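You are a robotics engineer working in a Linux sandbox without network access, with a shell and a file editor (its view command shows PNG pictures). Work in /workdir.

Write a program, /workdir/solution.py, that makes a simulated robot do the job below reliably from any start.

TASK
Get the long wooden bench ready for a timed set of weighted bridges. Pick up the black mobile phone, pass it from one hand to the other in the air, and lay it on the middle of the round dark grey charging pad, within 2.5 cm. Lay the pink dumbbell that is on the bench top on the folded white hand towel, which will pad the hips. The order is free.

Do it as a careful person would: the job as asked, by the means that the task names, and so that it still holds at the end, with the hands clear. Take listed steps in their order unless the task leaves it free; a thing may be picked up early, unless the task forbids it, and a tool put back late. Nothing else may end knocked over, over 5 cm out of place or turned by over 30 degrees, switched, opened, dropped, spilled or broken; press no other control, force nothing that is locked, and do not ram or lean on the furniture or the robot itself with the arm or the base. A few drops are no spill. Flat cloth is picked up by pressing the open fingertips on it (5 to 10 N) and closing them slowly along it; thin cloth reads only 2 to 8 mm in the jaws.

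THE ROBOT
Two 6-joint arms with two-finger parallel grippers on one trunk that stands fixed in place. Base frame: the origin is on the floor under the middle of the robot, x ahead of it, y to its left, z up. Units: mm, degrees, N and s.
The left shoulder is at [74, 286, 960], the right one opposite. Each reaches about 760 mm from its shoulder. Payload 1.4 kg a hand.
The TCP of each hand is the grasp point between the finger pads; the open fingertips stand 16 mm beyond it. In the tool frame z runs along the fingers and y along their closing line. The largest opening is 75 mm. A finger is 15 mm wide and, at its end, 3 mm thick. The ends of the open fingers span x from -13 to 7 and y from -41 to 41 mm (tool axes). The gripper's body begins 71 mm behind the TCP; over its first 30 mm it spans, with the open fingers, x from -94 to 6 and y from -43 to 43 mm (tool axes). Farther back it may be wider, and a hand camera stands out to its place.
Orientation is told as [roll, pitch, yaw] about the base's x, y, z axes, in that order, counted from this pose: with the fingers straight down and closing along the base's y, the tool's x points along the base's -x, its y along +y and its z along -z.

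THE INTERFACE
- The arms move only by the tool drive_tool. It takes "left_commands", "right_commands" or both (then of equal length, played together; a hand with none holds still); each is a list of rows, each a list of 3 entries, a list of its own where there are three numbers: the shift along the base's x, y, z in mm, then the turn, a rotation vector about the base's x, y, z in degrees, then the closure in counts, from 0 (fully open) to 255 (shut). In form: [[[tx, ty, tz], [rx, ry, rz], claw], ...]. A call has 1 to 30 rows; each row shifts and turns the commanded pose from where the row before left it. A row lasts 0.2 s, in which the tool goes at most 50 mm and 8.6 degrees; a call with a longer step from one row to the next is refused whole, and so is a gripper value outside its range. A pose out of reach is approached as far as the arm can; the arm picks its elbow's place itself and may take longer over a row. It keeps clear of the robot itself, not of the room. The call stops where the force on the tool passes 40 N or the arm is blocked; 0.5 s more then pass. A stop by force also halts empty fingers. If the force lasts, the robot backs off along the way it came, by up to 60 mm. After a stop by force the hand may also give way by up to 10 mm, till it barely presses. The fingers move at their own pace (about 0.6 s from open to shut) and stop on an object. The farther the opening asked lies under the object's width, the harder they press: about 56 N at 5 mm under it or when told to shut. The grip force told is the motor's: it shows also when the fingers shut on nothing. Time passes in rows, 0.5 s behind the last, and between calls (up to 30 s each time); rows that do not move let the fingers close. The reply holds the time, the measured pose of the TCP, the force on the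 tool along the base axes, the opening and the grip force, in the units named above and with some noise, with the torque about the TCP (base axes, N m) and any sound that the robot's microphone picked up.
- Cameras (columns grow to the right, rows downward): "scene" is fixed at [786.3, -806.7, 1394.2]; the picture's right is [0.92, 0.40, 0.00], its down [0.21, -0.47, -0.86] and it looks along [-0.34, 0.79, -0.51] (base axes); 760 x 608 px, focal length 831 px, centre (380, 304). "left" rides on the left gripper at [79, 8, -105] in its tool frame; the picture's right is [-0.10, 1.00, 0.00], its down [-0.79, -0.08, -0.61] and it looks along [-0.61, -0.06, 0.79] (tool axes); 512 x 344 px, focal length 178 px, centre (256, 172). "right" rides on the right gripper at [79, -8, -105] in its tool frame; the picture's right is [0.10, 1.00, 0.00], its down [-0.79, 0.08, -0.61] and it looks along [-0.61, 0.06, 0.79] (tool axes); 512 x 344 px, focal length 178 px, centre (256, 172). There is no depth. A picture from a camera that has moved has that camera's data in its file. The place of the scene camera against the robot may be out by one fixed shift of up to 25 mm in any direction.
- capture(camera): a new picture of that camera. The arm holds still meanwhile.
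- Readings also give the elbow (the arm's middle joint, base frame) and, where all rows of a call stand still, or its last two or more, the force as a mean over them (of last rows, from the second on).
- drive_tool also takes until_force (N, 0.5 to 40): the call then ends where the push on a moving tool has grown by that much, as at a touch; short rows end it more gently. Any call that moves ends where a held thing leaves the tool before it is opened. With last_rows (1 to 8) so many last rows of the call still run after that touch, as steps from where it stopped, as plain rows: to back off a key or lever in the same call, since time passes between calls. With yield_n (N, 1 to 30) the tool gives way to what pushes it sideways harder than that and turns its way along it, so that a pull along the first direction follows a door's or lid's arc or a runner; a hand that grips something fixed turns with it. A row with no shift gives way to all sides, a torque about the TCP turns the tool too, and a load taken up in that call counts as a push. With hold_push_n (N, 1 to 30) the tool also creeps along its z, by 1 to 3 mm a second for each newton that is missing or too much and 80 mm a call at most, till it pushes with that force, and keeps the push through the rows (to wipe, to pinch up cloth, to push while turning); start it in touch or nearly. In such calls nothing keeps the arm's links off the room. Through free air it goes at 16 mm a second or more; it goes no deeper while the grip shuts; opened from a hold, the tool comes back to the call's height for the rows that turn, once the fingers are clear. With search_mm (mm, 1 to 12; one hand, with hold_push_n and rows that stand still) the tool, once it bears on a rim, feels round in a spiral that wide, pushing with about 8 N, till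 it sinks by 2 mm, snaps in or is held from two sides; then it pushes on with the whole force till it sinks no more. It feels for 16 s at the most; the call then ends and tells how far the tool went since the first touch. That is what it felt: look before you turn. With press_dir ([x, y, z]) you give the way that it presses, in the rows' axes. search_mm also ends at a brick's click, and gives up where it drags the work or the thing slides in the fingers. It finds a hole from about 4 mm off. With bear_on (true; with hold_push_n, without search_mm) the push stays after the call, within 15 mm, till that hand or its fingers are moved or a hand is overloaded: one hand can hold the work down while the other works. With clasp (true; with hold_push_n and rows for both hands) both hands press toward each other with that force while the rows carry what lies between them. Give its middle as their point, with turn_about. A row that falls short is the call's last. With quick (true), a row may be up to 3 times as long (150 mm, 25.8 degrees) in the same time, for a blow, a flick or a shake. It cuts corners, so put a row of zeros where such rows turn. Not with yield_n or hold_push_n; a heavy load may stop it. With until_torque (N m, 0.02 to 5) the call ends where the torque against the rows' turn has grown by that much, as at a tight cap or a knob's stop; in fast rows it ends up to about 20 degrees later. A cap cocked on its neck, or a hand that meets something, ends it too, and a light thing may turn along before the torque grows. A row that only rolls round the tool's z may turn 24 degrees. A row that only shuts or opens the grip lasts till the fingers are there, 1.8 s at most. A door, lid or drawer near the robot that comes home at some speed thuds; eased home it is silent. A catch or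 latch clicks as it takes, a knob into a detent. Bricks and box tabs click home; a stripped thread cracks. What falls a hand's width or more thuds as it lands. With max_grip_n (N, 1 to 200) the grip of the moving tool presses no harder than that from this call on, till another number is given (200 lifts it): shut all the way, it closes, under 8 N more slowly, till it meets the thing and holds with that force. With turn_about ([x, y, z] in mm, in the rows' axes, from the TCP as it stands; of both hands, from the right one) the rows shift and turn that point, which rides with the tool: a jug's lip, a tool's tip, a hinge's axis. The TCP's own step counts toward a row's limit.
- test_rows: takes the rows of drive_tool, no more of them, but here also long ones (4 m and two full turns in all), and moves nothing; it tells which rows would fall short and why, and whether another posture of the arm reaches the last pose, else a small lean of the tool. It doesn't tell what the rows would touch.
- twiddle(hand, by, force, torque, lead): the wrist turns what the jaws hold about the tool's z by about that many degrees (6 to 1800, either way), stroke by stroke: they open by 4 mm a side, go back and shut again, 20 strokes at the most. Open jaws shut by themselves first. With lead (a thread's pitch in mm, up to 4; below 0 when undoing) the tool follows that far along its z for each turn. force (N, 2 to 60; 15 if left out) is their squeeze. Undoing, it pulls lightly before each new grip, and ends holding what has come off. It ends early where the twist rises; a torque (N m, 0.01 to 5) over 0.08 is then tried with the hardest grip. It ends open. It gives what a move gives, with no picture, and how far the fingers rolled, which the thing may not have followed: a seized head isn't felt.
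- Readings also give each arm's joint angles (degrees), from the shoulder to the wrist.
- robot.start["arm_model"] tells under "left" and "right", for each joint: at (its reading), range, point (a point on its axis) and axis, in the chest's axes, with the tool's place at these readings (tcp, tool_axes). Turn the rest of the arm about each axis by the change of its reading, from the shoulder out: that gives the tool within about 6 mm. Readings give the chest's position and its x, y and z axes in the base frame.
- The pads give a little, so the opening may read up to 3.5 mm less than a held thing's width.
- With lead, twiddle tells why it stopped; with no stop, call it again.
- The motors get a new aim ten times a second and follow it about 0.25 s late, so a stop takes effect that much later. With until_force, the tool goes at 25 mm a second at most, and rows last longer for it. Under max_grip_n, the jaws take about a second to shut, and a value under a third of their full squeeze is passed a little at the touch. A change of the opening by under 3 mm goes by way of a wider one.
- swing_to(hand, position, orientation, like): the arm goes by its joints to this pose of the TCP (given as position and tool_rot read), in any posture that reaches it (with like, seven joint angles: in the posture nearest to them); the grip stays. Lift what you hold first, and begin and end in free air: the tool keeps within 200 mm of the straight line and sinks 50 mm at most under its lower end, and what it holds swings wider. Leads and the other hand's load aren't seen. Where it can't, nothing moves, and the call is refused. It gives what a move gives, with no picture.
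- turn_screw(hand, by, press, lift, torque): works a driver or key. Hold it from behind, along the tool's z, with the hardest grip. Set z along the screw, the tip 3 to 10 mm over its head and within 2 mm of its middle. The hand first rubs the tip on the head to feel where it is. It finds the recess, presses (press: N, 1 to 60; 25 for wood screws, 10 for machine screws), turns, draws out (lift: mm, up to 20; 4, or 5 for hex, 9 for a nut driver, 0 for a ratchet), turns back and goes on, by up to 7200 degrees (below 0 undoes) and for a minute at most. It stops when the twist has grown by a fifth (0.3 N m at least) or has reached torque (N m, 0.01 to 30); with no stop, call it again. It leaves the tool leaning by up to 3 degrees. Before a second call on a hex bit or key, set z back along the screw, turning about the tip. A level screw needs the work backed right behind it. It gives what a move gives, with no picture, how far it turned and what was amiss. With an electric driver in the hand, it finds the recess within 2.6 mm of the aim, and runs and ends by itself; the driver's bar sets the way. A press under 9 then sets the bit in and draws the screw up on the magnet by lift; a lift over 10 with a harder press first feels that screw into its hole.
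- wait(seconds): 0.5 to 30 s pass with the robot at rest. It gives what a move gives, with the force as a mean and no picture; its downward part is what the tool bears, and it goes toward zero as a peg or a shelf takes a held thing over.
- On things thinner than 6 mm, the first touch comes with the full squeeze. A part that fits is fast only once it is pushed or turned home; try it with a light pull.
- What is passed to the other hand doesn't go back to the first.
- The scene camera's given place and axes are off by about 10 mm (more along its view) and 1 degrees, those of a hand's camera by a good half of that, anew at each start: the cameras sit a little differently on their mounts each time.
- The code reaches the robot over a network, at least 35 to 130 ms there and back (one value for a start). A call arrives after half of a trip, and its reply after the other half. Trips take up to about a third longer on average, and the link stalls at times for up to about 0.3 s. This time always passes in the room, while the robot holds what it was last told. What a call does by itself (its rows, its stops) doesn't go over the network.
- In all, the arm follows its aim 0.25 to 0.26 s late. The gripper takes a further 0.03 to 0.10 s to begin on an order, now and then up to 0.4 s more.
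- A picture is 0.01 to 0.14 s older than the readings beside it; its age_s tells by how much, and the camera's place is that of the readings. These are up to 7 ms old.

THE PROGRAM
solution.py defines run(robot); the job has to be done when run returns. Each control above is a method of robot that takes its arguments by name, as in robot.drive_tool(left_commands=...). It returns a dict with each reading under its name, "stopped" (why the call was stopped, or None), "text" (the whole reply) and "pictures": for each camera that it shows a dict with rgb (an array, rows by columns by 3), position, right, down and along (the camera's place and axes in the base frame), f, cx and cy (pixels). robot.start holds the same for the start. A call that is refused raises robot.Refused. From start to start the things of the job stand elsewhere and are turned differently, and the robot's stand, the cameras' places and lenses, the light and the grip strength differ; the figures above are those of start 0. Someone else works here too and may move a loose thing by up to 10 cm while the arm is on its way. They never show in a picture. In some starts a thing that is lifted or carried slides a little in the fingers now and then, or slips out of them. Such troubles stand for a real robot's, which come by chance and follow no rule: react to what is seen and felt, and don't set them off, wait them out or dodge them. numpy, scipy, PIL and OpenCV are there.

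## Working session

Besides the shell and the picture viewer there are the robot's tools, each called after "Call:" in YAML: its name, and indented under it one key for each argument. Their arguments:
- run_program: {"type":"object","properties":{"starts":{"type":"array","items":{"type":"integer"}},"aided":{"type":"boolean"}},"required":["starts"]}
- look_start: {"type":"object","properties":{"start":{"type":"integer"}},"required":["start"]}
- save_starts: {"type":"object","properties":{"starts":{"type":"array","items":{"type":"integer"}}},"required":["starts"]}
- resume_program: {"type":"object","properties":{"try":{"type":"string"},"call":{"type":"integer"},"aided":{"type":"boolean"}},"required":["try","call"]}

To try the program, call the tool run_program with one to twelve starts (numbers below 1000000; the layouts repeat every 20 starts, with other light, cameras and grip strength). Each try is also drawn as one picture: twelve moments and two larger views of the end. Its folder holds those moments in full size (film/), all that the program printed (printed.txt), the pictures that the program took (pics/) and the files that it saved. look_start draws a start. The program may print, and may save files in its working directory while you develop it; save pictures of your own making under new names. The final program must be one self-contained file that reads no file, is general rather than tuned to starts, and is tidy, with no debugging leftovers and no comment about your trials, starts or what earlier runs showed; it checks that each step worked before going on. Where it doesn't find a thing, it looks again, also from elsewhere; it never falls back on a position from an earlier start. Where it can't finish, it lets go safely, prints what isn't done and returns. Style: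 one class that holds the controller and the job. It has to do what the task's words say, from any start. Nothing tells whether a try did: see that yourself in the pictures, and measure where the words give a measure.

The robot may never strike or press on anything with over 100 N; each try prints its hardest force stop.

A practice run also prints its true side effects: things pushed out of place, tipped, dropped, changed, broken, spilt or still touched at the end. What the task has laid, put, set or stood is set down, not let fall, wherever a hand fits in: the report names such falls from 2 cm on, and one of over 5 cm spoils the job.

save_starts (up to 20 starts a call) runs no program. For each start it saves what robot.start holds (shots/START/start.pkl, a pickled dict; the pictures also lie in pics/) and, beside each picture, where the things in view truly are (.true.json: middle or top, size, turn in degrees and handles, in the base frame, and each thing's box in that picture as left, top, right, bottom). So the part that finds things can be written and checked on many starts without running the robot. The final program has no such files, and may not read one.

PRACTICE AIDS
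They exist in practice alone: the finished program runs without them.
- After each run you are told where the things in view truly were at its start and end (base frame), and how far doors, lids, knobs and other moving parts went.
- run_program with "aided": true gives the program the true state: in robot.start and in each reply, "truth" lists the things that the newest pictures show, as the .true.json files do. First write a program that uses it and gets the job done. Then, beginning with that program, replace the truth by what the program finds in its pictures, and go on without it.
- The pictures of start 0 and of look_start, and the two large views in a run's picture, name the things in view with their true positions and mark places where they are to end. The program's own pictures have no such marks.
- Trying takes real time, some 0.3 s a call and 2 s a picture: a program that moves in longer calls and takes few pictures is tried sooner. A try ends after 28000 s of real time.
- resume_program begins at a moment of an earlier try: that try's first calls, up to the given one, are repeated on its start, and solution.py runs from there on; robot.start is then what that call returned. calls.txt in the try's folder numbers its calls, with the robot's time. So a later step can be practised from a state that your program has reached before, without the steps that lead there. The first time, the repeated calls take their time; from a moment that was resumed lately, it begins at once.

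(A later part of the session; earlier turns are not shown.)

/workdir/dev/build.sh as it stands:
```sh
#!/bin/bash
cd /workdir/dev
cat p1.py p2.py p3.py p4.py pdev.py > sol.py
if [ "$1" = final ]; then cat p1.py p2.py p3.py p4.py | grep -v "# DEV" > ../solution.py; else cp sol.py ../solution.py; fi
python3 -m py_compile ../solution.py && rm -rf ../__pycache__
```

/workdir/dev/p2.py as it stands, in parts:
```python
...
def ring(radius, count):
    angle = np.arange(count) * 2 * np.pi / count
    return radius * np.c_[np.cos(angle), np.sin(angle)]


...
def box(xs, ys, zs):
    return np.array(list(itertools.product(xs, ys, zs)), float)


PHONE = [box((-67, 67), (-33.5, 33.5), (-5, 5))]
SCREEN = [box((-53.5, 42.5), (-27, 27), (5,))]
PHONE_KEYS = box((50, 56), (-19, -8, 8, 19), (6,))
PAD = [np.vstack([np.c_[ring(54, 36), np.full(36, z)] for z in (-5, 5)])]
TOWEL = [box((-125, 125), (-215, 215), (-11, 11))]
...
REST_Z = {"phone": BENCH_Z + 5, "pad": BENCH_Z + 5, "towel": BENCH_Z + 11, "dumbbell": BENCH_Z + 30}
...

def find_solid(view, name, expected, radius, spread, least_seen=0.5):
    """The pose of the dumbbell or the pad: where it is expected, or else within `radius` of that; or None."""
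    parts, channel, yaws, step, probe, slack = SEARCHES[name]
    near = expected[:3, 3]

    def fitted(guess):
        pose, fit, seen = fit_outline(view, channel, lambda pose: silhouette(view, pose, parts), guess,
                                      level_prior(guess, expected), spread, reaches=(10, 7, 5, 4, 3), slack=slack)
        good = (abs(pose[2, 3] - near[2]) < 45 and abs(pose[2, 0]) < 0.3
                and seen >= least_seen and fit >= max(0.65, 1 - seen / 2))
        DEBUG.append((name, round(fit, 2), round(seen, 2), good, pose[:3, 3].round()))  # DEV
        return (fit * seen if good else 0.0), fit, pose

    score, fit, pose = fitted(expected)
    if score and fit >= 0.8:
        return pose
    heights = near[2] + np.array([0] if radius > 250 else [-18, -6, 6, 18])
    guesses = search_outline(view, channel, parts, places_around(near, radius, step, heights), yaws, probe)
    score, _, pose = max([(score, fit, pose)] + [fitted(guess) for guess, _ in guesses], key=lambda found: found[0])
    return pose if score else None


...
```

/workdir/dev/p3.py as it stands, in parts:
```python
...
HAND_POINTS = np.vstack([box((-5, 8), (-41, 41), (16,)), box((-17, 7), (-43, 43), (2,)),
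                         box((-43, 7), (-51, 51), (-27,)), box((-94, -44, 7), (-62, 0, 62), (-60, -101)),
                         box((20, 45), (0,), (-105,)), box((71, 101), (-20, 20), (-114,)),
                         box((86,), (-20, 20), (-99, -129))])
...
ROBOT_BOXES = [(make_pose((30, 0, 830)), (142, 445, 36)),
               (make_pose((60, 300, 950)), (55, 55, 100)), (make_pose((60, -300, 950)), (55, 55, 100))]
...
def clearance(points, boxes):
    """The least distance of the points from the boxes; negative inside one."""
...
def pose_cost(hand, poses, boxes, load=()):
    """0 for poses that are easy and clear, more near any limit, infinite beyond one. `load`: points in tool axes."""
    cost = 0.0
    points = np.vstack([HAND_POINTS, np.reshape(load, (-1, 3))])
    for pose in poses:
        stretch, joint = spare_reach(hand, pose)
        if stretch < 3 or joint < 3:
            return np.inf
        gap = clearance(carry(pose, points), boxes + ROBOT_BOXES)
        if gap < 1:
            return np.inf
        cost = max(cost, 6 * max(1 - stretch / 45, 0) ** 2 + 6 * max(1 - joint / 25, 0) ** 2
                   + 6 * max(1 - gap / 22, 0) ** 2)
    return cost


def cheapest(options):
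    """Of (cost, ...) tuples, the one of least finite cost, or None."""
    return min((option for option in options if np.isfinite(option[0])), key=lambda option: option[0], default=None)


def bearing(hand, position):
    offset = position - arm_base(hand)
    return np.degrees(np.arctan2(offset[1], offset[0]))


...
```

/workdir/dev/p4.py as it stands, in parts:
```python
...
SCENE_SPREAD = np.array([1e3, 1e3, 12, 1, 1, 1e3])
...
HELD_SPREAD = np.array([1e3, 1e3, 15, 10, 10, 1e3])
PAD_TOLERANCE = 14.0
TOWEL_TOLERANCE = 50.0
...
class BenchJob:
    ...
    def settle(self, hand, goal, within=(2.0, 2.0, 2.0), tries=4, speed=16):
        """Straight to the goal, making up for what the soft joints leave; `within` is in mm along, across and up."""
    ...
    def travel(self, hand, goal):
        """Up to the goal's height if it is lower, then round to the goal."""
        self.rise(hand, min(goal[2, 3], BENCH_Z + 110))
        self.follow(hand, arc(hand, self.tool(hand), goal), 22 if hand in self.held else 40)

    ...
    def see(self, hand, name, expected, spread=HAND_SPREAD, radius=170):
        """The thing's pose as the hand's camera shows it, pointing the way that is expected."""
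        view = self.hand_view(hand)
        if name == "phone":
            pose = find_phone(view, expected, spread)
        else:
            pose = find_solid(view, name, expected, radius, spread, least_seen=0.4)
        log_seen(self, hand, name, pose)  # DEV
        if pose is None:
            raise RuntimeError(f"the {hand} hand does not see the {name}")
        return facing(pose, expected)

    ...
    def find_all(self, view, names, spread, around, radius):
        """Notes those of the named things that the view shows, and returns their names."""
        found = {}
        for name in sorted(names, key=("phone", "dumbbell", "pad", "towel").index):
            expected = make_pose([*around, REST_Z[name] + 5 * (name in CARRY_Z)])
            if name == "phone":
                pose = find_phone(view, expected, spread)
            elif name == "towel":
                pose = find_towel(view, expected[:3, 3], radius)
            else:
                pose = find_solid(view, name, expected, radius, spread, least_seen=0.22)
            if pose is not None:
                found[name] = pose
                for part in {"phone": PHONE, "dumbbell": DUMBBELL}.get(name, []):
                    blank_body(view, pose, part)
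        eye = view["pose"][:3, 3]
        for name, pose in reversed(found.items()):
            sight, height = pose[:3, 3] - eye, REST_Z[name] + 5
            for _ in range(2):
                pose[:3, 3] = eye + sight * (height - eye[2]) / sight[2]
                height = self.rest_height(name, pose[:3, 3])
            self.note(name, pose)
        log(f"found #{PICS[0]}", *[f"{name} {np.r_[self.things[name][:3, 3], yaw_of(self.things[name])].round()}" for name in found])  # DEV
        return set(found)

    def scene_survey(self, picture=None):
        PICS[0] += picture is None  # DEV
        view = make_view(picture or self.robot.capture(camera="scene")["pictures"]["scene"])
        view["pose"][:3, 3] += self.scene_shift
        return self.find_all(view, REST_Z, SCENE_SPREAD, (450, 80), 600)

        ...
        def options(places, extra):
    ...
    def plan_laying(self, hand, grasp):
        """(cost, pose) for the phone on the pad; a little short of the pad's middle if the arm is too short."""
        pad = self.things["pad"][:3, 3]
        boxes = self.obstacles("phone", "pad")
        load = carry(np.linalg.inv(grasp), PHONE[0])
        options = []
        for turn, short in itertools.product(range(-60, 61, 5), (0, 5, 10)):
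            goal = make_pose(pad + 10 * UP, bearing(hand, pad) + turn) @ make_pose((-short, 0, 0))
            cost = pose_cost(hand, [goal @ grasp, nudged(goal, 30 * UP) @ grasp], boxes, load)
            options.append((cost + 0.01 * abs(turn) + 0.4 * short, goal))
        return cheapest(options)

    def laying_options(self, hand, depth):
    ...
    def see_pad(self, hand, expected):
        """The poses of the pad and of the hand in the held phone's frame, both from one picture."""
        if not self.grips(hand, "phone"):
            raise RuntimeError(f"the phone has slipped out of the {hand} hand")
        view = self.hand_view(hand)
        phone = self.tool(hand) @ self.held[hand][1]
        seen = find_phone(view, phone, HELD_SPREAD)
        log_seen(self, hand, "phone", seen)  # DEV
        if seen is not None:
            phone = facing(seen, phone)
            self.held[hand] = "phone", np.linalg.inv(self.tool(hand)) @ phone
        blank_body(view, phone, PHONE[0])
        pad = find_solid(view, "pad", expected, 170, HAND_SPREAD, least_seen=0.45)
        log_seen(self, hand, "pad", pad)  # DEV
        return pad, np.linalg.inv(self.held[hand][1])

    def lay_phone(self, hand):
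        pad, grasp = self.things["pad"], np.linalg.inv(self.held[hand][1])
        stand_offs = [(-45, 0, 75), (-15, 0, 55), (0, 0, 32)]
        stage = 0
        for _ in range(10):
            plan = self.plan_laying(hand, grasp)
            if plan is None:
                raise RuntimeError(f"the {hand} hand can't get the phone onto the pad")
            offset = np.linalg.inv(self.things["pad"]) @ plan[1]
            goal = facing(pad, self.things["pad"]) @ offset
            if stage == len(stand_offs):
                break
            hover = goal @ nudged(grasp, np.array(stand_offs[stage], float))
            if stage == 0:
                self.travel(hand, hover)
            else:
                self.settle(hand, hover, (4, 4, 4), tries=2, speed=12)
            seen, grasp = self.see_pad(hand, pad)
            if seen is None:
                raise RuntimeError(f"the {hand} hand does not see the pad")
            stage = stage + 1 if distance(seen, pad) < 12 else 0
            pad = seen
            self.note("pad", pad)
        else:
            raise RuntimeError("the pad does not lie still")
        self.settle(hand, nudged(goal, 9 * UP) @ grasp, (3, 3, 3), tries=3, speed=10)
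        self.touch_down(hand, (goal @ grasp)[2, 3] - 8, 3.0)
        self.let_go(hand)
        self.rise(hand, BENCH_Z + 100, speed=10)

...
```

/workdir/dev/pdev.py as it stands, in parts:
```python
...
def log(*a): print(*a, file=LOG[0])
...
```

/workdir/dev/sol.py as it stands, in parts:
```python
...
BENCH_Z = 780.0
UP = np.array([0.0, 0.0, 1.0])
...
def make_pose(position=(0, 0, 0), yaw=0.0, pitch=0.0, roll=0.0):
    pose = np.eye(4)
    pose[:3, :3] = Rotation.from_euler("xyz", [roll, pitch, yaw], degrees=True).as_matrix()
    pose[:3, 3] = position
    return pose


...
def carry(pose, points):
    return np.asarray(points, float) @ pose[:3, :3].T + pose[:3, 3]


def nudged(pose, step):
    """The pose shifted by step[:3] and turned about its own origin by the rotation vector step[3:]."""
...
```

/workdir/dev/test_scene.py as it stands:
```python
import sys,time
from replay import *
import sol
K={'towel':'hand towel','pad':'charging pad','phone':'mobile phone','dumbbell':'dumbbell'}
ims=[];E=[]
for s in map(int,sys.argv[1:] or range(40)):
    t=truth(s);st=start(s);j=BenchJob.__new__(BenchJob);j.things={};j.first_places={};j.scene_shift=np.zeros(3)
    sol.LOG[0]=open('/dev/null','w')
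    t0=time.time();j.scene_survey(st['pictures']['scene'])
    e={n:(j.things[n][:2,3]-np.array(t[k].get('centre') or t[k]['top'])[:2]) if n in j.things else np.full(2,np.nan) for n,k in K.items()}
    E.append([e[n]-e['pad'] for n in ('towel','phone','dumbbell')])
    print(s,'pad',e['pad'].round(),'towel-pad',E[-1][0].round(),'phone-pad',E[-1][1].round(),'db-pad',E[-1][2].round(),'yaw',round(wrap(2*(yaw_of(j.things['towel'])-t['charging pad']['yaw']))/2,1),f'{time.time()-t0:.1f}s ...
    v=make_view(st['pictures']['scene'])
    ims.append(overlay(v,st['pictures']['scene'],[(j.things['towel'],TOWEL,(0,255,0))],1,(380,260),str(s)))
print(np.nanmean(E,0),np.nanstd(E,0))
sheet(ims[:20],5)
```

```bash
cd /workdir/runs; awk '/^gap/{f=1} f{print}' 008_start1/log.txt | cut -c1-150 | grep -v "^  .* r " | tail -42; echo; awk '/^gap/{f=1} f{print}' 008_start4/log.txt | grep -v "^  " | cut -c1-250
```

```text
seen #16 l phone [ 448.8 -150.4  882.8    1.8    0.4   97.7] tool in it [ 66.4   0.2  44.9   0.3 -37.9 179.7] 
  97.9 l [ 0. -0.  5. -1.  0.  0.] at [441.9 -85.1 932.7] [ -2. -39. -81.] F [-4.  3. -4.] w 74.2 0.1 
seen #17 l phone [ 449.9 -149.5  882.8    1.9    0.4   98. ] tool in it [ 64.6   0.6  50.3   0.3 -38.8 179.3] 
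  99.2 l [  1. -11. -24.  -0.   0.   1.] at [445.5 -95.7 927.9] [ -1. -41. -81.] F [1. 1. 1.] w 74.2 0.0 
  100.1 l [ -2.  -0. -19.   1.   1.  -0.] at [443.5 -96.2 907.7] [ -3. -40. -80.] F [2. 0. 2.] w 74.2 0.0 
seen #18 l phone [ 447.8 -151.   880.6    1.4    0.7   97.7] tool in it [  54.5   -2.5   27.8   -0.8  -38.8 -179.2] 
  101.3 l [-2. -1. -1. -0. -1. -0.] at [441.2 -96.8 901.6] [ -3. -39. -81.] F [11. -7.  2.] w 74.2 0.1 
  102.1 l [-0. -0.  5. -0. -1.  0.] at [439.9 -96.2 898.7] [ -2. -39. -81.] F [10. -7.  1.] w 74.2 0.2 
  102.9 l [ 1. -1.  8. -0. -1.  0.] at [440.3 -96.5 902.5] [ -2. -39. -81.] F [ 2. -1. -1.] w 74.2 0.0 
  103.7 l [ 1. -1.  4. -0. -0.  0.] at [440.8 -96.9 906.9] [ -2. -40. -81.] F [ 0.  0. -2.] w 74.2 0.0 
seen #19 l phone [ 448.2 -150.7  881.6    1.4    0.9   97.8] tool in it [ 53.9   0.7  26.1  -0.1 -38.9 180. ] 
  104.9 l [  0.  -0. -17.  -0.  -0.   0.] at [442.3 -99.  898.2] [ -1. -40. -82.] F [ 4. -3.  1.] w 74.2 0.0 
  105.6 l [-1.  2. -8.  0.  1.  0.] at [440.5 -97.2 890.5] [ -1. -40. -81.] F [-1.  1. -1.] w 74.2 0.1 
seen #20 l phone [ 447.9 -150.8  880.7    1.2    0.9   97.9] tool in it [ 53.9   0.1  10.7   0.1 -39.1 179.7] 
  107.5 l [0. 0. 0. 0. 0. 0.] at [440.7 -97.1 890.4] [ -1. -40. -82.] F [ 3. -1.  0.] w 66.0 60.1 
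seen #21 l phone [ 448.7 -148.6  875.6    1.1   -2.7   98.6] tool in it [ 54.5   0.   10.7   0.2 -42.2 179.3] 
  119.2 l [60. 79. -7. -2. -2. 46.] at [492.1 -15.8 867.6] [  0. -40. -37.] F [ 6. -5.  0.] w 66.0 59.5 
seen #22 l phone [535.5 -47.5 852.2   0.1  -5.3 143.6] tool in it [ 55.    0.2  10.4   0.7 -44.9 178.7] 
seen #22 l pad [590.5 -90.2 792.5  -3.4   0.8 -31.9] tool in it [-123.9    6.8   73.8    5.   -40.    -8.5] (1.0, 0.56)
  120.7 l [ 0.  0. 22.  0.  0.  0.] at [489.7 -14.5 883.9] [  0. -39. -37.] F [-5.  3. -2.] w 66.0 60.2 
  122.5 l [  9. -44.   7.  -4.  -2.  20.] at [503.9 -56.  906.5] [ -2. -45. -15.] F [-4.  4. -2.] w 66.0 59.6 
seen #23 l phone [556.7 -71.  895.5   2.3  -0.2 164. ] tool in it [ 54.9   0.6  10.9   0.8 -44.9 179. ] 
seen #23 l pad [586.5 -91.8 790.9  -2.7   0.4 -35.8] tool in it [-88.6 -24.6 114.    0.9 -46.   18.6] (0.99, 1.0)
  124.6 l [ 18. -14. -38.   0.   1.  -1.] at [519.  -69.9 868.2] [ -2. -44. -16.] F [-5.  5. -1.] w 66.0 59.3 
seen #24 l phone [571.4 -85.5 856.2   2.   -1.5 163.6] tool in it [ 55.    0.2  10.6   0.7 -45.  178.8] 
seen #24 l pad [588.  -88.6 790.6  -2.6  -0.  -30.5] tool in it [-68.8 -22.5  76.7   1.5 -44.1  12.5] (0.95, 1.0)
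  126.6 l [ 17.  -1. -24.  -1.  -1.   0.] at [536.3 -72.  844.6] [ -3. -44. -15.] F [-7.  7. -2.] w 66.0 60.0 
seen #25 l phone [588.3 -88.1 829.4   2.3  -5.3 162.6] tool in it [  55.6    0.6   10.1   -0.1  -49.6 -179.7] 
seen #25 l pad [587.1 -87.4 791.   -2.6   0.5 -27.8] tool in it [-52.6 -12.5  52.6   0.3 -45.2  10.6] (0.95, 0.85)
  128.4 l [ -2.   0. -23.  -1.  -4.   1.] at [538.  -71.7 819.1] [ -4. -48. -13.] F [ 4. -2. -1.] w 66.0 59.2 
  129.2 l [-4.  0.  2.  0. -0.  0.] at [537.7 -72.  818.6] [ -4. -49. -13.] F [ 5. -4. -0.] w 66.0 59.6 
  130.0 l [-4.  0.  3.  0.  1. -0.] at [535.6 -71.9 818.9] [ -4. -49. -13.] F [ 5. -3. -4.] w 66.0 59.6 
  130.8 l [ 0.  0. -3.  0.  0.  0.] at [534.9 -72.7 818.6] [ -4. -49. -13.] F [ 6. -5. -2.] w 66.0 60.1 
  131.5 l [ 0.  0. -3.  0.  0.  0.] at [534.8 -72.6 818.1] [ -3. -49. -13.] F [ 2. -3. -1.] w 66.0 59.6 
  132.3 l [ 0.  0. -3.  0.  0.  0.] at [534.8 -73.  817.9] [ -3. -49. -13.] F [ 4. -3. -1.] w 66.0 60.1 
  133.9 l [-1.  3. -4.  1.  0.  0.] at [534.9 -72.8 817.4] [ -3. -49. -13.] F [ 5. -4. -1.] w 66.0 59.6 
  134.9 l [0. 0. 0. 0. 0. 0.] at [532.9 -70.9 815.2] [ -3. -49. -14.] F [-0.  1. -1.] w 74.8 0.0 
  137.3 l [ 0.  0. 65.  0.  0.  0.] at [532.8 -70.5 871.4] [ -2. -48. -14.] F [ 0. -0. -2.] w 74.8 0.1 
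  138.2 l [ 0.  0. 19.  0.  0.  0.] at [534.1 -71.3 890.3] [ -2. -48. -14.] F [ 0.  1. -3.] w 74.8 0.0 
  143.1 l [-293.  572.   95.   -9.   36.   63.] at [243.9 500.8 998.3] [ -0. -11.  48.] F [ 2.  1. -1.] w 74.8 0.0 
found #26 phone [594. -77. 795. 165.] dumbbell [489. 232. 830. 104.] pad [582. -74. 785.  -5.] towel [505. 232. 791.   1.]
## Done.

gap 21.20167113597457
seen #17 l phone [518.9 -66.1 878.8  -5.8   3.5  93.2] tool in it [ 103.6    1.2   91.7   -7.7  -33.8 -173.2] 
seen #18 l phone [515.6 -67.5 878.7  -6.5   4.4  93.7] tool in it [  65.1   -3.8   50.    -1.1  -38.4 -179.9] 
seen #19 l phone [514.1 -68.  879.2  -6.6   4.3  93.6] tool in it [ 66.2  -2.1  48.5   0.3 -39.1 179.8] 
seen #20 l phone [512.  -66.8 877.4  -6.5   4.7  93.6] tool in it [  52.6   -2.7   25.1    0.1  -38.5 -180. ] 
seen #21 l phone [512.2 -66.6 878.6  -6.5   4.8  93.5] tool in it [ 52.9   0.   25.7   0.5 -39.1 179.5] 
seen #22 l phone [510.5 -66.9 876.6  -6.4   4.9  93.7] tool in it [ 53.5  -1.7  10.8  -0.1 -38.9 179.7] 
seen #23 l phone [509.4 -66.9 877.8  -6.6   4.9  93.7] tool in it [  54.4   -0.2    5.8   -0.5  -38.8 -179.6] 
seen #24 l phone [509.7 -66.8 878.1  -6.7   5.   93.9] tool in it [  54.7    0.3    8.5   -0.6  -38.8 -179.7] 
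seen #25 l phone [508.8 -65.1 876.3  -6.7   4.5  94.1] tool in it [  54.8   -0.     8.6   -0.6  -38.8 -179.7] 
seen #26 l phone [580.3  50.8 860.5  -1.6  -1.9 159.3] tool in it [  54.8   -0.1    8.6   -0.6  -38.8 -179.8] 
seen #26 left pad None [('pad', 0.13, 0.54, False, array([669.,  41., 785.])), ('pad', 1.0, 0.42, False, array([672., -10., 789.])), ('pad', 1.0, 0.42, False, array([672., -10., 789.])), ('pad', 1.0, 0.43, False, array([671.,  -9., 790.]))]
## Trouble: the left hand does not see the pad.
seen #27 l phone [507.   -9.  863.3   0.9   0.4 130.9] tool in it [  54.8    0.1    8.8   -0.6  -38.7 -179.7] 
found #28 phone [510.   4. 785. 132.] dumbbell [559. 317. 830.  79.] pad [631.  36. 785.  14.] towel [559. 343. 791.   1.]
plan phone 0.0 left [-54.    0.   12.5   0.  -39.    0. ]
seen #29 l phone [515.  -22.4 810.6  -5.1   4.1 129.3] tool in it [ 112.5  -16.4   78.1   -5.7  -35.  -172.7] 
plan phone 0.0 left [-54.    0.   12.5   0.  -39.    0. ]
seen #30 l phone [516.  -24.9 808.6  -4.7   5.  129.1] tool in it [  92.8   -5.2   71.6   -6.1  -33.7 -176.4] 
seen #31 l phone [514.9 -24.3 808.4  -4.8   5.1 129.6] tool in it [ 64.6  -0.9  52.2  -0.4 -39.  179.7] 
seen #32 l phone [513.  -24.  806.8  -5.    5.2 129.7] tool in it [  52.2   -2.    30.6    0.1  -38.9 -179.8] 
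seen #33 l phone [512.  -24.8 807.7  -5.    5.2 129.6] tool in it [  55.3   -0.5   26.6   -0.1  -38.5 -179.8] 
seen #34 l phone [512.7 -25.2 808.2  -5.1   5.3 129.5] tool in it [  54.2    0.4   29.4   -0.2  -39.1 -179.8] 
seen #35 l phone [513.5 -24.6 806.9  -4.9   5.4 129.8] tool in it [ 53.   -0.6  14.2   0.3 -39.1 179.6] 
seen #36 l phone [510.1 -22.4 851.5  -4.9   4.2 129.7] tool in it [  52.8    0.    14.3   -0.3  -38.7 -180. ] 
seen #37 l phone [595.9  24.1 885.2  -0.9   1.  152.7] tool in it [  52.9    0.2   14.1   -0.1  -39.  -179.9] 
seen #37 l pad [648.8   5.6 805.6   0.5  -1.5   2.9] tool in it [-95.6  48.3  94.9  -0.5 -38.9 -29.9] (1.0, 0.68)
seen #38 l phone [606.6  24.7 889.   -1.1   1.1 153.2] tool in it [  52.9    0.1   14.1   -0.1  -39.  -180. ] 
seen #38 l pad [649.1   6.5 804.6   0.6  -2.8   7.8] tool in it [-78.8  54.7 100.9  -1.3 -38.2 -33.8] (1.0, 0.79)
seen #39 l phone [633.9  14.  868.8  -1.9   1.6 153.8] tool in it [  52.9    0.2   14.1   -0.1  -39.  -179.9] 
seen #39 l pad [645.2   6.6 802.9   1.1  -2.8   4.8] tool in it [-52.8  36.6  80.5  -0.7 -38.8 -30.4] (1.0, 0.74)
seen #40 l phone [641.3   9.5 842.7  -2.1   1.4 153.9] tool in it [ 52.8   0.1  14.2   0.  -38.9 179.9] 
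seen #40 l pad [641.    5.6 803.6   0.6  -4.1   1.5] tool in it [-43.3  28.6  54.9  -0.4 -37.  -27.4] (1.0, 0.56)
found #41 phone [646.   6. 795. 155.] dumbbell [564. 291. 830.  79.] pad [633.  10. 785.  -1.] towel [564. 316. 791.   1.]
## Done.
```

```bash
cd /workdir/dev; python3 - <<'E'
s=open('p2.py').read()
s=s.replace('SCREEN = [box((-53.5, 42.5), (-27, 27), (5,))]','SCREEN = [box((-54.4, 43.4), (-27.5, 27.5), (5,))]')
s=s.replace('PAD = [np.vstack([np.c_[ring(54, 36), np.full(36, z)] for z in (-5, 5)])]','PAD = [np.vstack([np.c_[ring(radius, 36), np.full(36, z)] for radius, z in ((53.5, -5), (53.5, 3), (52, 5))])]')
s=s.replace('def find_solid(view, name, expected, radius, spread, least_seen=0.5):','def find_solid(view, name, expected, radius, spread):')
s=s.replace('''        good = (abs(pose[2, 3] - near[2]) < 45 and abs(pose[2, 0]) < 0.3
                and seen >= least_seen and fit >= max(0.65, 1 - seen / 2))
''','''        level = abs(pose[2, 3] - near[2]) < 45 and abs(pose[2, 0]) < 0.3
        good = level and seen >= 0.22 and fit >= max(0.65, 1 - seen / 2)
''')
open('p2.py','w').write(s)
s=open('p3.py').read()
s=s.replace('''        gap = clearance(carry(pose, points), boxes + ROBOT_BOXES)
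''','''        gap = min(clearance(carry(pose, points), boxes + ROBOT_BOXES),
                  carry(pose, HAND_POINTS[12:])[:, 2].min() - BENCH_Z)
''')
open('p3.py','w').write(s)
s=open('p4.py').read()
s=s.replace(', least_seen=0.4)',')').replace(', least_seen=0.22)',')').replace(', least_seen=0.45)',')')
s=s.replace('''        for turn, short in itertools.product(range(-60, 61, 5), (0, 5, 10)):
            goal = make_pose(pad + 10 * UP, bearing(hand, pad) + turn) @ make_pose((-short, 0, 0))
            cost = pose_cost(hand, [goal @ grasp, nudged(goal, 30 * UP) @ grasp], boxes, load)
            options.append((cost + 0.01 * abs(turn) + 0.4 * short, goal))
        return cheapest(options)
''','''        droop = max(np.degrees(np.arccos(-grasp[2, 2])) - STEEPEST_LEAN, 0)
        for turn, short in itertools.product(range(-60, 61, 5), (3, 8, 13)):
            goal = make_pose(pad + 10 * UP, bearing(hand, pad) + turn) @ make_pose((-short, 0, 0), pitch=droop)
            goal[2, 3] += 54 * np.sin(np.radians(droop))
            cost = pose_cost(hand, [goal @ grasp, nudged(goal, 30 * UP) @ grasp], boxes, load)
            options.append((cost + 0.01 * abs(turn) + 0.4 * (short - 3), goal))
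        return cheapest(options)
''')
s=s.replace('PAD_TOLERANCE = 14.0','STEEPEST_LEAN = 49.0  # beyond this the camera comes too near the bench\nPAD_TOLERANCE = 15.0')
s=s.replace('''    def scene_survey(self, picture=None):
''','''    def scene_survey(self, picture=None, names=tuple(REST_Z)):
''').replace('return self.find_all(view, REST_Z, SCENE_SPREAD, (450, 80), 600)','return self.find_all(view, names, SCENE_SPREAD, (450, 80), 600)')
s=s.replace('stand_offs = [(-45, 0, 75), (-15, 0, 55), (0, 0, 32)]','stand_offs = [(-30, 0, 85), (-12, 0, 58), (0, 0, 36)]')
s=s.replace('''            if stage == 0:
                self.travel(hand, hover)
            else:
                self.settle(hand, hover, (4, 4, 4), tries=2, speed=12)
            seen, grasp = self.see_pad(hand, pad)
            if seen is None:
                raise RuntimeError(f"the {hand} hand does not see the pad")
''','''            if stage == 0:
                self.travel(hand, hover)
            self.settle(hand, hover, (5, 5, 5), tries=2, speed=12)
            seen, grasp = self.see_pad(hand, pad)
            if seen is None:
                self.travel(hand, goal @ nudged(grasp, np.array([-110.0, 0, 85])))
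                if not self.scene_survey(names={"pad"}):
                    raise RuntimeError("the pad is not to be seen")
                pad, stage = self.things["pad"], 0
                continue
''')
open('p4.py','w').write(s)
E
./build.sh; python3 test_scene.py | tail -46 | awk '/nan/ || NR>40'; cat > /workdir/dev/res.py <<'E'
import sys,glob,re,os
for f in sorted(glob.glob(f'/workdir/runs/{sys.argv[1]}*'),key=lambda f:int(f.split('start')[-1])):
    L=open(f+'/log.txt').read().split('\n')
    print(os.path.basename(f),'|'.join(l[3:] for l in L if l.startswith('##')), '| reach:',sum('out of reach' in l for l in L),'| last',[l for l in L if l.startswith('found')][-1][:120])
E
python3 res.py 008; ls ../runs/008_start1; cat ../runs/008_start1/printed.txt
```

```text
[[-1.4  3.2]
 [-1.6 -2.2]
 [-2.6 -0.6]] [[3.2 4.6]
 [3.4 4.7]
 [3.9 3.6]]
008_start1 Done. | reach: 0 | last found #26 phone [594. -77. 795. 165.] dumbbell [489. 232. 830. 104.] pad [582. -74. 785.  -5.] towel [505. 232. 791.   1
008_start2 Done. | reach: 1 | last found #26 phone [642. -80. 795. 149.] dumbbell [555. 206. 830. 109.] pad [634. -75. 785. -46.] towel [562. 223. 791.   1
008_start3 Trouble: the phone has moved.|Done. | reach: 0 | last found #32 phone [ 629.  -31.  795. -153.] dumbbell [546. 255. 830.  78.] pad [623. -36. 785. -14.] towel [544. 263. 791.
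008_start4 Trouble: the left hand does not see the pad.|Done. | reach: 0 | last found #41 phone [646.   6. 795. 155.] dumbbell [564. 291. 830.  79.] pad [633.  10. 785.  -1.] towel [564. 316. 791.   1
calls.txt
film
film.png
log.txt
pics
printed.txt
solution.py
Done.
```

Call:
run_program:
  starts: [5,6,7,8,9,10]

```text
start 5: the program ran to its end; ended at 291 s after 199 calls; force stops 0; side effects: none; picture: runs/009_start5/film.png
truly, at the start (base frame, mm): mobile phone middle [349.0, -167.0, 785.0], turned 0.0 degrees; charging pad top [630.0, -80.0, 790.0], turned 0.0 degrees; dumbbell middle [514.0, -114.0, 810.0], turned 98.0 degrees; hand towel middle [560.0, 220.0, 791.0]; phone reset key middle [402.0, -153.0, 790.0], slid to -0.0 (shut 0.0, open 1.0); phone start key middle [402.0, -181.0, 790.0], slid to -0.0 (shut 0.0, open 1.0); timer start key middle [635.0, -262.0, 844.0], slid to -0.0 (shut 0.0, open 2.0); charging pad middle [630.0, -80.0, 785.0], turned 0.0 degrees; timer reset key middle [635.0, -312.0, 844.0], slid to -0.0 (shut 0.0, open 2.0); interval timer middle [645.0, -320.0, 811.0], turned -90.0 degrees; left bench drawer middle [503.0, 100.0, 649.0], slid to 0.0 (shut 0.0, open 360.0)
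truly, at the end (base frame, mm): mobile phone middle [633.0, -80.0, 795.0], turned 145.0 degrees; charging pad top [630.0, -80.0, 790.0], turned 0.0 degrees; dumbbell middle [558.0, 217.0, 823.0], turned 103.0 degrees; hand towel middle [560.0, 220.0, 791.0]; trainer plunger middle [610.0, -530.0, 833.0], slid to -0.0 (shut 0.0, open 15.0); finger press trainer middle [610.0, -530.0, 797.0], turned 0.0 degrees; middle bench drawer middle [503.0, -430.0, 649.0], slid to 0.0 (shut 0.0, open 360.0); timer dial middle [640.0, -370.0, 855.0], turned to -0.0 degrees (shut -45.0, open 45.0); timer reset key middle [635.0, -312.0, 844.0], slid to -0.0 (shut 0.0, open 2.0)
truly, parts that move: phone reset key slides from 0 (shut) to 1 (open) mm: -0 at the start, -0 to -0 on the way, -0 at the end; phone start key slides from 0 (shut) to 1 (open) mm: -0 at the start, -0 to -0 on the way, -0 at the end; timer start key slides from 0 (shut) to 2 (open) mm: -0 at the start, -0 to -0 on the way, -0 at the end; timer reset key slides from 0 (shut) to 2 (open) mm: -0 at the start, -0 to -0 on the way, -0 at the end; left bench drawer slides from 0 (shut) to 360 (open) mm: 0 at the start, 0 to 0 on the way, 0 at the end; trainer plunger slides from 0 (shut) to 15 (open) mm: -0 at the start, -0 to -0 on the way, -0 at the end; middle bench drawer slides from 0 (shut) to 360 (open) mm: 0 at the start, 0 to 0 on the way, 0 at the end; timer dial turns from -45 (shut) to 45 (open) degrees: -0 at the start, -0 to -0 on the way, -0 at the end
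Trouble: the dumbbell has moved.
Trouble: the phone has moved.
Done.

start 6: the program ran to its end; ended at 507 s after 289 calls; force stops 0; side effects: none; picture: runs/009_start6/film.png
truly, at the start (base frame, mm): mobile phone middle [307.0, -198.0, 785.0], turned 0.0 degrees; charging pad top [580.0, -30.0, 790.0], turned 0.0 degrees; dumbbell middle [406.0, -8.0, 810.0], turned -10.0 degrees; hand towel middle [510.0, 270.0, 791.0]; phone start key middle [360.0, -212.0, 790.0], slid to -0.0 (shut 0.0, open 1.0); trainer plunger middle [560.0, -480.0, 833.0], slid to -0.0 (shut 0.0, open 15.0); phone reset key middle [360.0, -184.0, 790.0], slid to -0.0 (shut 0.0, open 1.0); finger press trainer middle [560.0, -480.0, 797.0], turned 0.0 degrees; left bench drawer middle [453.0, 150.0, 649.0], slid to 0.0 (shut 0.0, open 360.0); timer dial middle [590.0, -320.0, 855.0], turned to -0.0 degrees (shut -45.0, open 45.0); charging pad middle [580.0, -30.0, 785.0], turned 0.0 degrees; timer reset key middle [585.0, -262.0, 844.0], slid to -0.0 (shut 0.0, open 2.0); middle bench drawer middle [453.0, -380.0, 649.0], slid to 0.0 (shut 0.0, open 360.0); interval timer middle [595.0, -270.0, 811.0], turned -90.0 degrees; timer start key middle [585.0, -212.0, 844.0], slid to -0.0 (shut 0.0, open 2.0)
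truly, at the end (base frame, mm): mobile phone middle [307.0, -198.0, 785.0], turned 0.0 degrees; charging pad top [580.0, -30.0, 790.0], turned 0.0 degrees; dumbbell middle [379.0, -23.0, 813.0], turned -90.0 degrees; hand towel middle [510.0, 271.0, 791.0]; trainer plunger middle [560.0, -480.0, 833.0], slid to -0.0 (shut 0.0, open 15.0); phone start key middle [360.0, -212.0, 790.0], slid to -0.0 (shut 0.0, open 1.0); finger press trainer middle [560.0, -480.0, 797.0], turned 0.0 degrees; phone reset key middle [360.0, -184.0, 790.0], slid to -0.0 (shut 0.0, open 1.0); timer dial middle [590.0, -320.0, 855.0], turned to -0.0 degrees (shut -45.0, open 45.0); middle bench drawer middle [453.0, -380.0, 649.0], slid to 0.0 (shut 0.0, open 360.0); timer reset key middle [585.0, -262.0, 844.0], slid to -0.0 (shut 0.0, open 2.0); interval timer middle [595.0, -270.0, 811.0], turned -90.0 degrees
truly, parts that move: phone start key slides from 0 (shut) to 1 (open) mm: -0 at the start, -0 to -0 on the way, -0 at the end; trainer plunger slides from 0 (shut) to 15 (open) mm: -0 at the start, -0 to -0 on the way, -0 at the end; phone reset key slides from 0 (shut) to 1 (open) mm: -0 at the start, -0 to -0 on the way, -0 at the end; left bench drawer slides from 0 (shut) to 360 (open) mm: 0 at the start, 0 to 0 on the way, 0 at the end; timer dial turns from -45 (shut) to 45 (open) degrees: -0 at the start, -0 to -0 on the way, -0 at the end; timer reset key slides from 0 (shut) to 2 (open) mm: -0 at the start, -0 to -0 on the way, -0 at the end; middle bench drawer slides from 0 (shut) to 360 (open) mm: 0 at the start, 0 to 0 on the way, 0 at the end; timer start key slides from 0 (shut) to 2 (open) mm: -0 at the start, -0 to -0 on the way, -0 at the end
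Trouble: no hand can get at the dumbbell.
Trouble: no hand can get at the dumbbell.
Trouble: no hand can get at the dumbbell.
Trouble: no hand can get at the dumbbell.
Trouble: no hand can get at the dumbbell.
Trouble: no hand can get at the dumbbell.
Trouble: the right hand does not get into line with the phone.
Trouble: the right hand does not get into line with the phone.
Trouble: the right hand does not see the phone.
Trouble: the right hand does not get into line with the phone.
Trouble: the right hand does not get into line with the phone.
Trouble: the right hand does not see the phone.
Trouble: the right hand does not see the phone.
Trouble: the right hand does not get into line with the phone.
Trouble: the right hand does not get into line with the phone.
Not done: the dumbbell is not on the towel; the phone is not passed and laid on the pad.

start 7: the program ran to its end; ended at 152 s after 101 calls; force stops 0; side effects: none; picture: runs/009_start7/film.png
truly, at the start (base frame, mm): mobile phone middle [419.0, 57.0, 785.0], turned 45.0 degrees; charging pad top [502.0, 318.0, 790.0], turned 45.0 degrees; dumbbell middle [279.0, 199.0, 810.0], turned 137.0 degrees; hand towel middle [240.0, 481.0, 791.0]; charging pad middle [502.0, 318.0, 785.0], turned 45.0 degrees; left bench drawer middle [285.0, 356.0, 649.0], slid to 0.0 (shut 0.0, open 360.0); phone reset key middle [447.0, 104.0, 790.0], slid to -0.0 (shut 0.0, open 1.0); phone start key middle [466.0, 84.0, 790.0], slid to -0.0 (shut 0.0, open 1.0); timer start key middle [634.0, 193.0, 844.0], slid to -0.0 (shut 0.0, open 2.0)
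truly, at the end (base frame, mm): mobile phone middle [508.0, 318.0, 795.0], turned -179.0 degrees; charging pad top [502.0, 318.0, 790.0], turned 45.0 degrees; dumbbell middle [248.0, 482.0, 823.0], turned -61.0 degrees; hand towel middle [240.0, 481.0, 791.0]; phone start key middle [456.0, 332.0, 800.0], slid to -0.0 (shut 0.0, open 1.0); phone reset key middle [456.0, 304.0, 800.0], slid to -0.0 (shut 0.0, open 1.0); left bench drawer middle [285.0, 356.0, 649.0], slid to 0.0 (shut 0.0, open 360.0); charging pad middle [502.0, 318.0, 785.0], turned 45.0 degrees
truly, parts that move: left bench drawer slides from 0 (shut) to 360 (open) mm: 0 at the start, 0 to 0 on the way, 0 at the end; phone reset key slides from 0 (shut) to 1 (open) mm: -0 at the start, -0 to -0 on the way, -0 at the end; phone start key slides from 0 (shut) to 1 (open) mm: -0 at the start, -0 to -0 on the way, -0 at the end; timer start key slides from 0 (shut) to 2 (open) mm: -0 at the start, -0 to -0 on the way, -0 at the end; timer reset key slides from 0 (shut) to 2 (open) mm: -0 at the start, -0 to -0 on the way, -0 at the end; timer dial turns from -45 (shut) to 45 (open) degrees: -0 at the start, -0 to -0 on the way, -0 at the end; middle bench drawer slides from 0 (shut) to 360 (open) mm: 0 at the start, 0 to 0 on the way, 0 at the end; trainer plunger slides from 0 (shut) to 15 (open) mm: -0 at the start, -0 to -0 on the way, -0 at the end
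Done.

start 8: the program ran to its end; ended at 197 s after 128 calls; force stops 0; side effects: none; picture: runs/009_start8/film.png
truly, at the start (base frame, mm): mobile phone middle [294.0, -104.0, 785.0], turned 0.0 degrees; charging pad top [580.0, -30.0, 790.0], turned 0.0 degrees; dumbbell middle [329.0, 55.0, 810.0], turned 100.0 degrees; hand towel middle [510.0, 270.0, 791.0]; phone reset key middle [347.0, -90.0, 790.0], slid to -0.0 (shut 0.0, open 1.0); phone start key middle [347.0, -118.0, 790.0], slid to -0.0 (shut 0.0, open 1.0); left bench drawer middle [453.0, 150.0, 649.0], slid to 0.0 (shut 0.0, open 360.0); charging pad middle [580.0, -30.0, 785.0], turned 0.0 degrees; timer start key middle [585.0, -212.0, 844.0], slid to -0.0 (shut 0.0, open 2.0); timer reset key middle [585.0, -262.0, 844.0], slid to -0.0 (shut 0.0, open 2.0); interval timer middle [595.0, -270.0, 811.0], turned -90.0 degrees; timer dial middle [590.0, -320.0, 855.0], turned to -0.0 degrees (shut -45.0, open 45.0)
truly, at the end (base frame, mm): mobile phone middle [581.0, -30.0, 795.0], turned -13.0 degrees; charging pad top [580.0, -30.0, 790.0], turned 0.0 degrees; dumbbell middle [514.0, 259.0, 823.0], turned 104.0 degrees; hand towel middle [510.0, 270.0, 791.0]; trainer plunger middle [560.0, -480.0, 833.0], slid to -0.0 (shut 0.0, open 15.0); finger press trainer middle [560.0, -480.0, 797.0], turned 0.0 degrees; timer dial middle [590.0, -320.0, 855.0], turned to -0.0 degrees (shut -45.0, open 45.0); middle bench drawer middle [453.0, -380.0, 649.0], slid to 0.0 (shut 0.0, open 360.0)
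truly, parts that move: phone reset key slides from 0 (shut) to 1 (open) mm: -0 at the start, -0 to -0 on the way, -0 at the end; phone start key slides from 0 (shut) to 1 (open) mm: -0 at the start, -0 to -0 on the way, -0 at the end; left bench drawer slides from 0 (shut) to 360 (open) mm: 0 at the start, 0 to 0 on the way, 0 at the end; timer start key slides from 0 (shut) to 2 (open) mm: -0 at the start, -0 to -0 on the way, -0 at the end; timer reset key slides from 0 (shut) to 2 (open) mm: -0 at the start, -0 to -0 on the way, -0 at the end; timer dial turns from -45 (shut) to 45 (open) degrees: -0 at the start, -0 to -0 on the way, -0 at the end; trainer plunger slides from 0 (shut) to 15 (open) mm: -0 at the start, -0 to -0 on the way, -0 at the end; middle bench drawer slides from 0 (shut) to 360 (open) mm: 0 at the start, 0 to 0 on the way, 0 at the end
Trouble: the phone has moved.
Done.

start 9: the program ran to its end; ended at 160 s after 101 calls; force stops 0; side effects: none; picture: runs/009_start9/film.png
truly, at the start (base frame, mm): mobile phone middle [436.0, -231.0, 785.0], turned 0.0 degrees; charging pad top [630.0, -80.0, 790.0], turned 0.0 degrees; dumbbell middle [433.0, -55.0, 810.0], turned -7.0 degrees; hand towel middle [560.0, 220.0, 791.0]; phone start key middle [489.0, -245.0, 790.0], slid to -0.0 (shut 0.0, open 1.0); trainer plunger middle [610.0, -530.0, 833.0], slid to -0.0 (shut 0.0, open 15.0); left bench drawer middle [503.0, 100.0, 649.0], slid to 0.0 (shut 0.0, open 360.0); phone reset key middle [489.0, -217.0, 790.0], slid to -0.0 (shut 0.0, open 1.0); finger press trainer middle [610.0, -530.0, 797.0], turned 0.0 degrees; timer dial middle [640.0, -370.0, 855.0], turned to -0.0 degrees (shut -45.0, open 45.0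); middle bench drawer middle [503.0, -430.0, 649.0], slid to 0.0 (shut 0.0, open 360.0); timer reset key middle [635.0, -312.0, 844.0], slid to -0.0 (shut 0.0, open 2.0); charging pad middle [630.0, -80.0, 785.0], turned 0.0 degrees
truly, at the end (base frame, mm): mobile phone middle [634.0, -82.0, 795.0], turned 147.0 degrees; charging pad top [630.0, -80.0, 790.0], turned 0.0 degrees; dumbbell middle [555.0, 210.0, 823.0], turned 78.0 degrees; hand towel middle [560.0, 220.0, 791.0]; trainer plunger middle [610.0, -530.0, 833.0], slid to -0.0 (shut 0.0, open 15.0); finger press trainer middle [610.0, -530.0, 797.0], turned 0.0 degrees; middle bench drawer middle [503.0, -430.0, 649.0], slid to 0.0 (shut 0.0, open 360.0); timer dial middle [640.0, -370.0, 855.0], turned to -0.0 degrees (shut -45.0, open 45.0)
truly, parts that move: phone start key slides from 0 (shut) to 1 (open) mm: -0 at the start, -0 to -0 on the way, -0 at the end; trainer plunger slides from 0 (shut) to 15 (open) mm: -0 at the start, -0 to -0 on the way, -0 at the end; left bench drawer slides from 0 (shut) to 360 (open) mm: 0 at the start, 0 to 0 on the way, 0 at the end; phone reset key slides from 0 (shut) to 1 (open) mm: -0 at the start, -0 to -0 on the way, -0 at the end; timer dial turns from -45 (shut) to 45 (open) degrees: -0 at the start, -0 to -0 on the way, -0 at the end; middle bench drawer slides from 0 (shut) to 360 (open) mm: 0 at the start, 0 to 0 on the way, 0 at the end; timer reset key slides from 0 (shut) to 2 (open) mm: -0 at the start, -0 to -0 on the way, -0 at the end; timer start key slides from 0 (shut) to 2 (open) mm: -0 at the start, -0 to -0 on the way, -0 at the end
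Done.

start 10: the program ran to its end; ended at 233 s after 161 calls; force stops 0; side effects: none; picture: runs/009_start10/film.png
truly, at the start (base frame, mm): mobile phone middle [494.0, -138.0, 785.0], turned 0.0 degrees; charging pad top [630.0, -30.0, 790.0], turned 0.0 degrees; dumbbell middle [357.0, -11.0, 810.0], turned -80.0 degrees; hand towel middle [560.0, 270.0, 791.0]; trainer plunger middle [610.0, -480.0, 833.0], slid to -0.0 (shut 0.0, open 15.0); finger press trainer middle [610.0, -480.0, 797.0], turned 0.0 degrees; left bench drawer middle [503.0, 150.0, 649.0], slid to 0.0 (shut 0.0, open 360.0); timer dial middle [640.0, -320.0, 855.0], turned to -0.0 degrees (shut -45.0, open 45.0); middle bench drawer middle [503.0, -380.0, 649.0], slid to 0.0 (shut 0.0, open 360.0); phone reset key middle [547.0, -124.0, 790.0], slid to -0.0 (shut 0.0, open 1.0); timer reset key middle [635.0, -262.0, 844.0], slid to -0.0 (shut 0.0, open 2.0); charging pad middle [630.0, -30.0, 785.0], turned 0.0 degrees
truly, at the end (base frame, mm): mobile phone middle [636.0, -31.0, 795.0], turned 166.0 degrees; charging pad top [630.0, -30.0, 790.0], turned 0.0 degrees; dumbbell middle [555.0, 255.0, 823.0], turned 2.0 degrees; hand towel middle [560.0, 270.0, 791.0]; trainer plunger middle [610.0, -480.0, 833.0], slid to -0.0 (shut 0.0, open 15.0); finger press trainer middle [610.0, -480.0, 797.0], turned 0.0 degrees; middle bench drawer middle [503.0, -380.0, 649.0], slid to 0.0 (shut 0.0, open 360.0)
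truly, parts that move: trainer plunger slides from 0 (shut) to 15 (open) mm: -0 at the start, -0 to -0 on the way, -0 at the end; left bench drawer slides from 0 (shut) to 360 (open) mm: 0 at the start, 0 to 0 on the way, 0 at the end; timer dial turns from -45 (shut) to 45 (open) degrees: -0 at the start, -0 to -0 on the way, -0 at the end; middle bench drawer slides from 0 (shut) to 360 (open) mm: 0 at the start, 0 to 0 on the way, 0 at the end; phone reset key slides from 0 (shut) to 1 (open) mm: -0 at the start, -0 to -0 on the way, -0 at the end; timer reset key slides from 0 (shut) to 2 (open) mm: -0 at the start, -0 to -0 on the way, -0 at the end; phone start key slides from 0 (shut) to 1 (open) mm: -0 at the start, -0 to -0 on the way, -0 at the end; timer start key slides from 0 (shut) to 2 (open) mm: -0 at the start, -0 to -0 on the way, -0 at the end
Trouble: the phone has moved.
Trouble: the right hand was stopped: stopped in row 10 (right hand): the held thing left the tool; the commanded pose is now the measured one.
Done.
```

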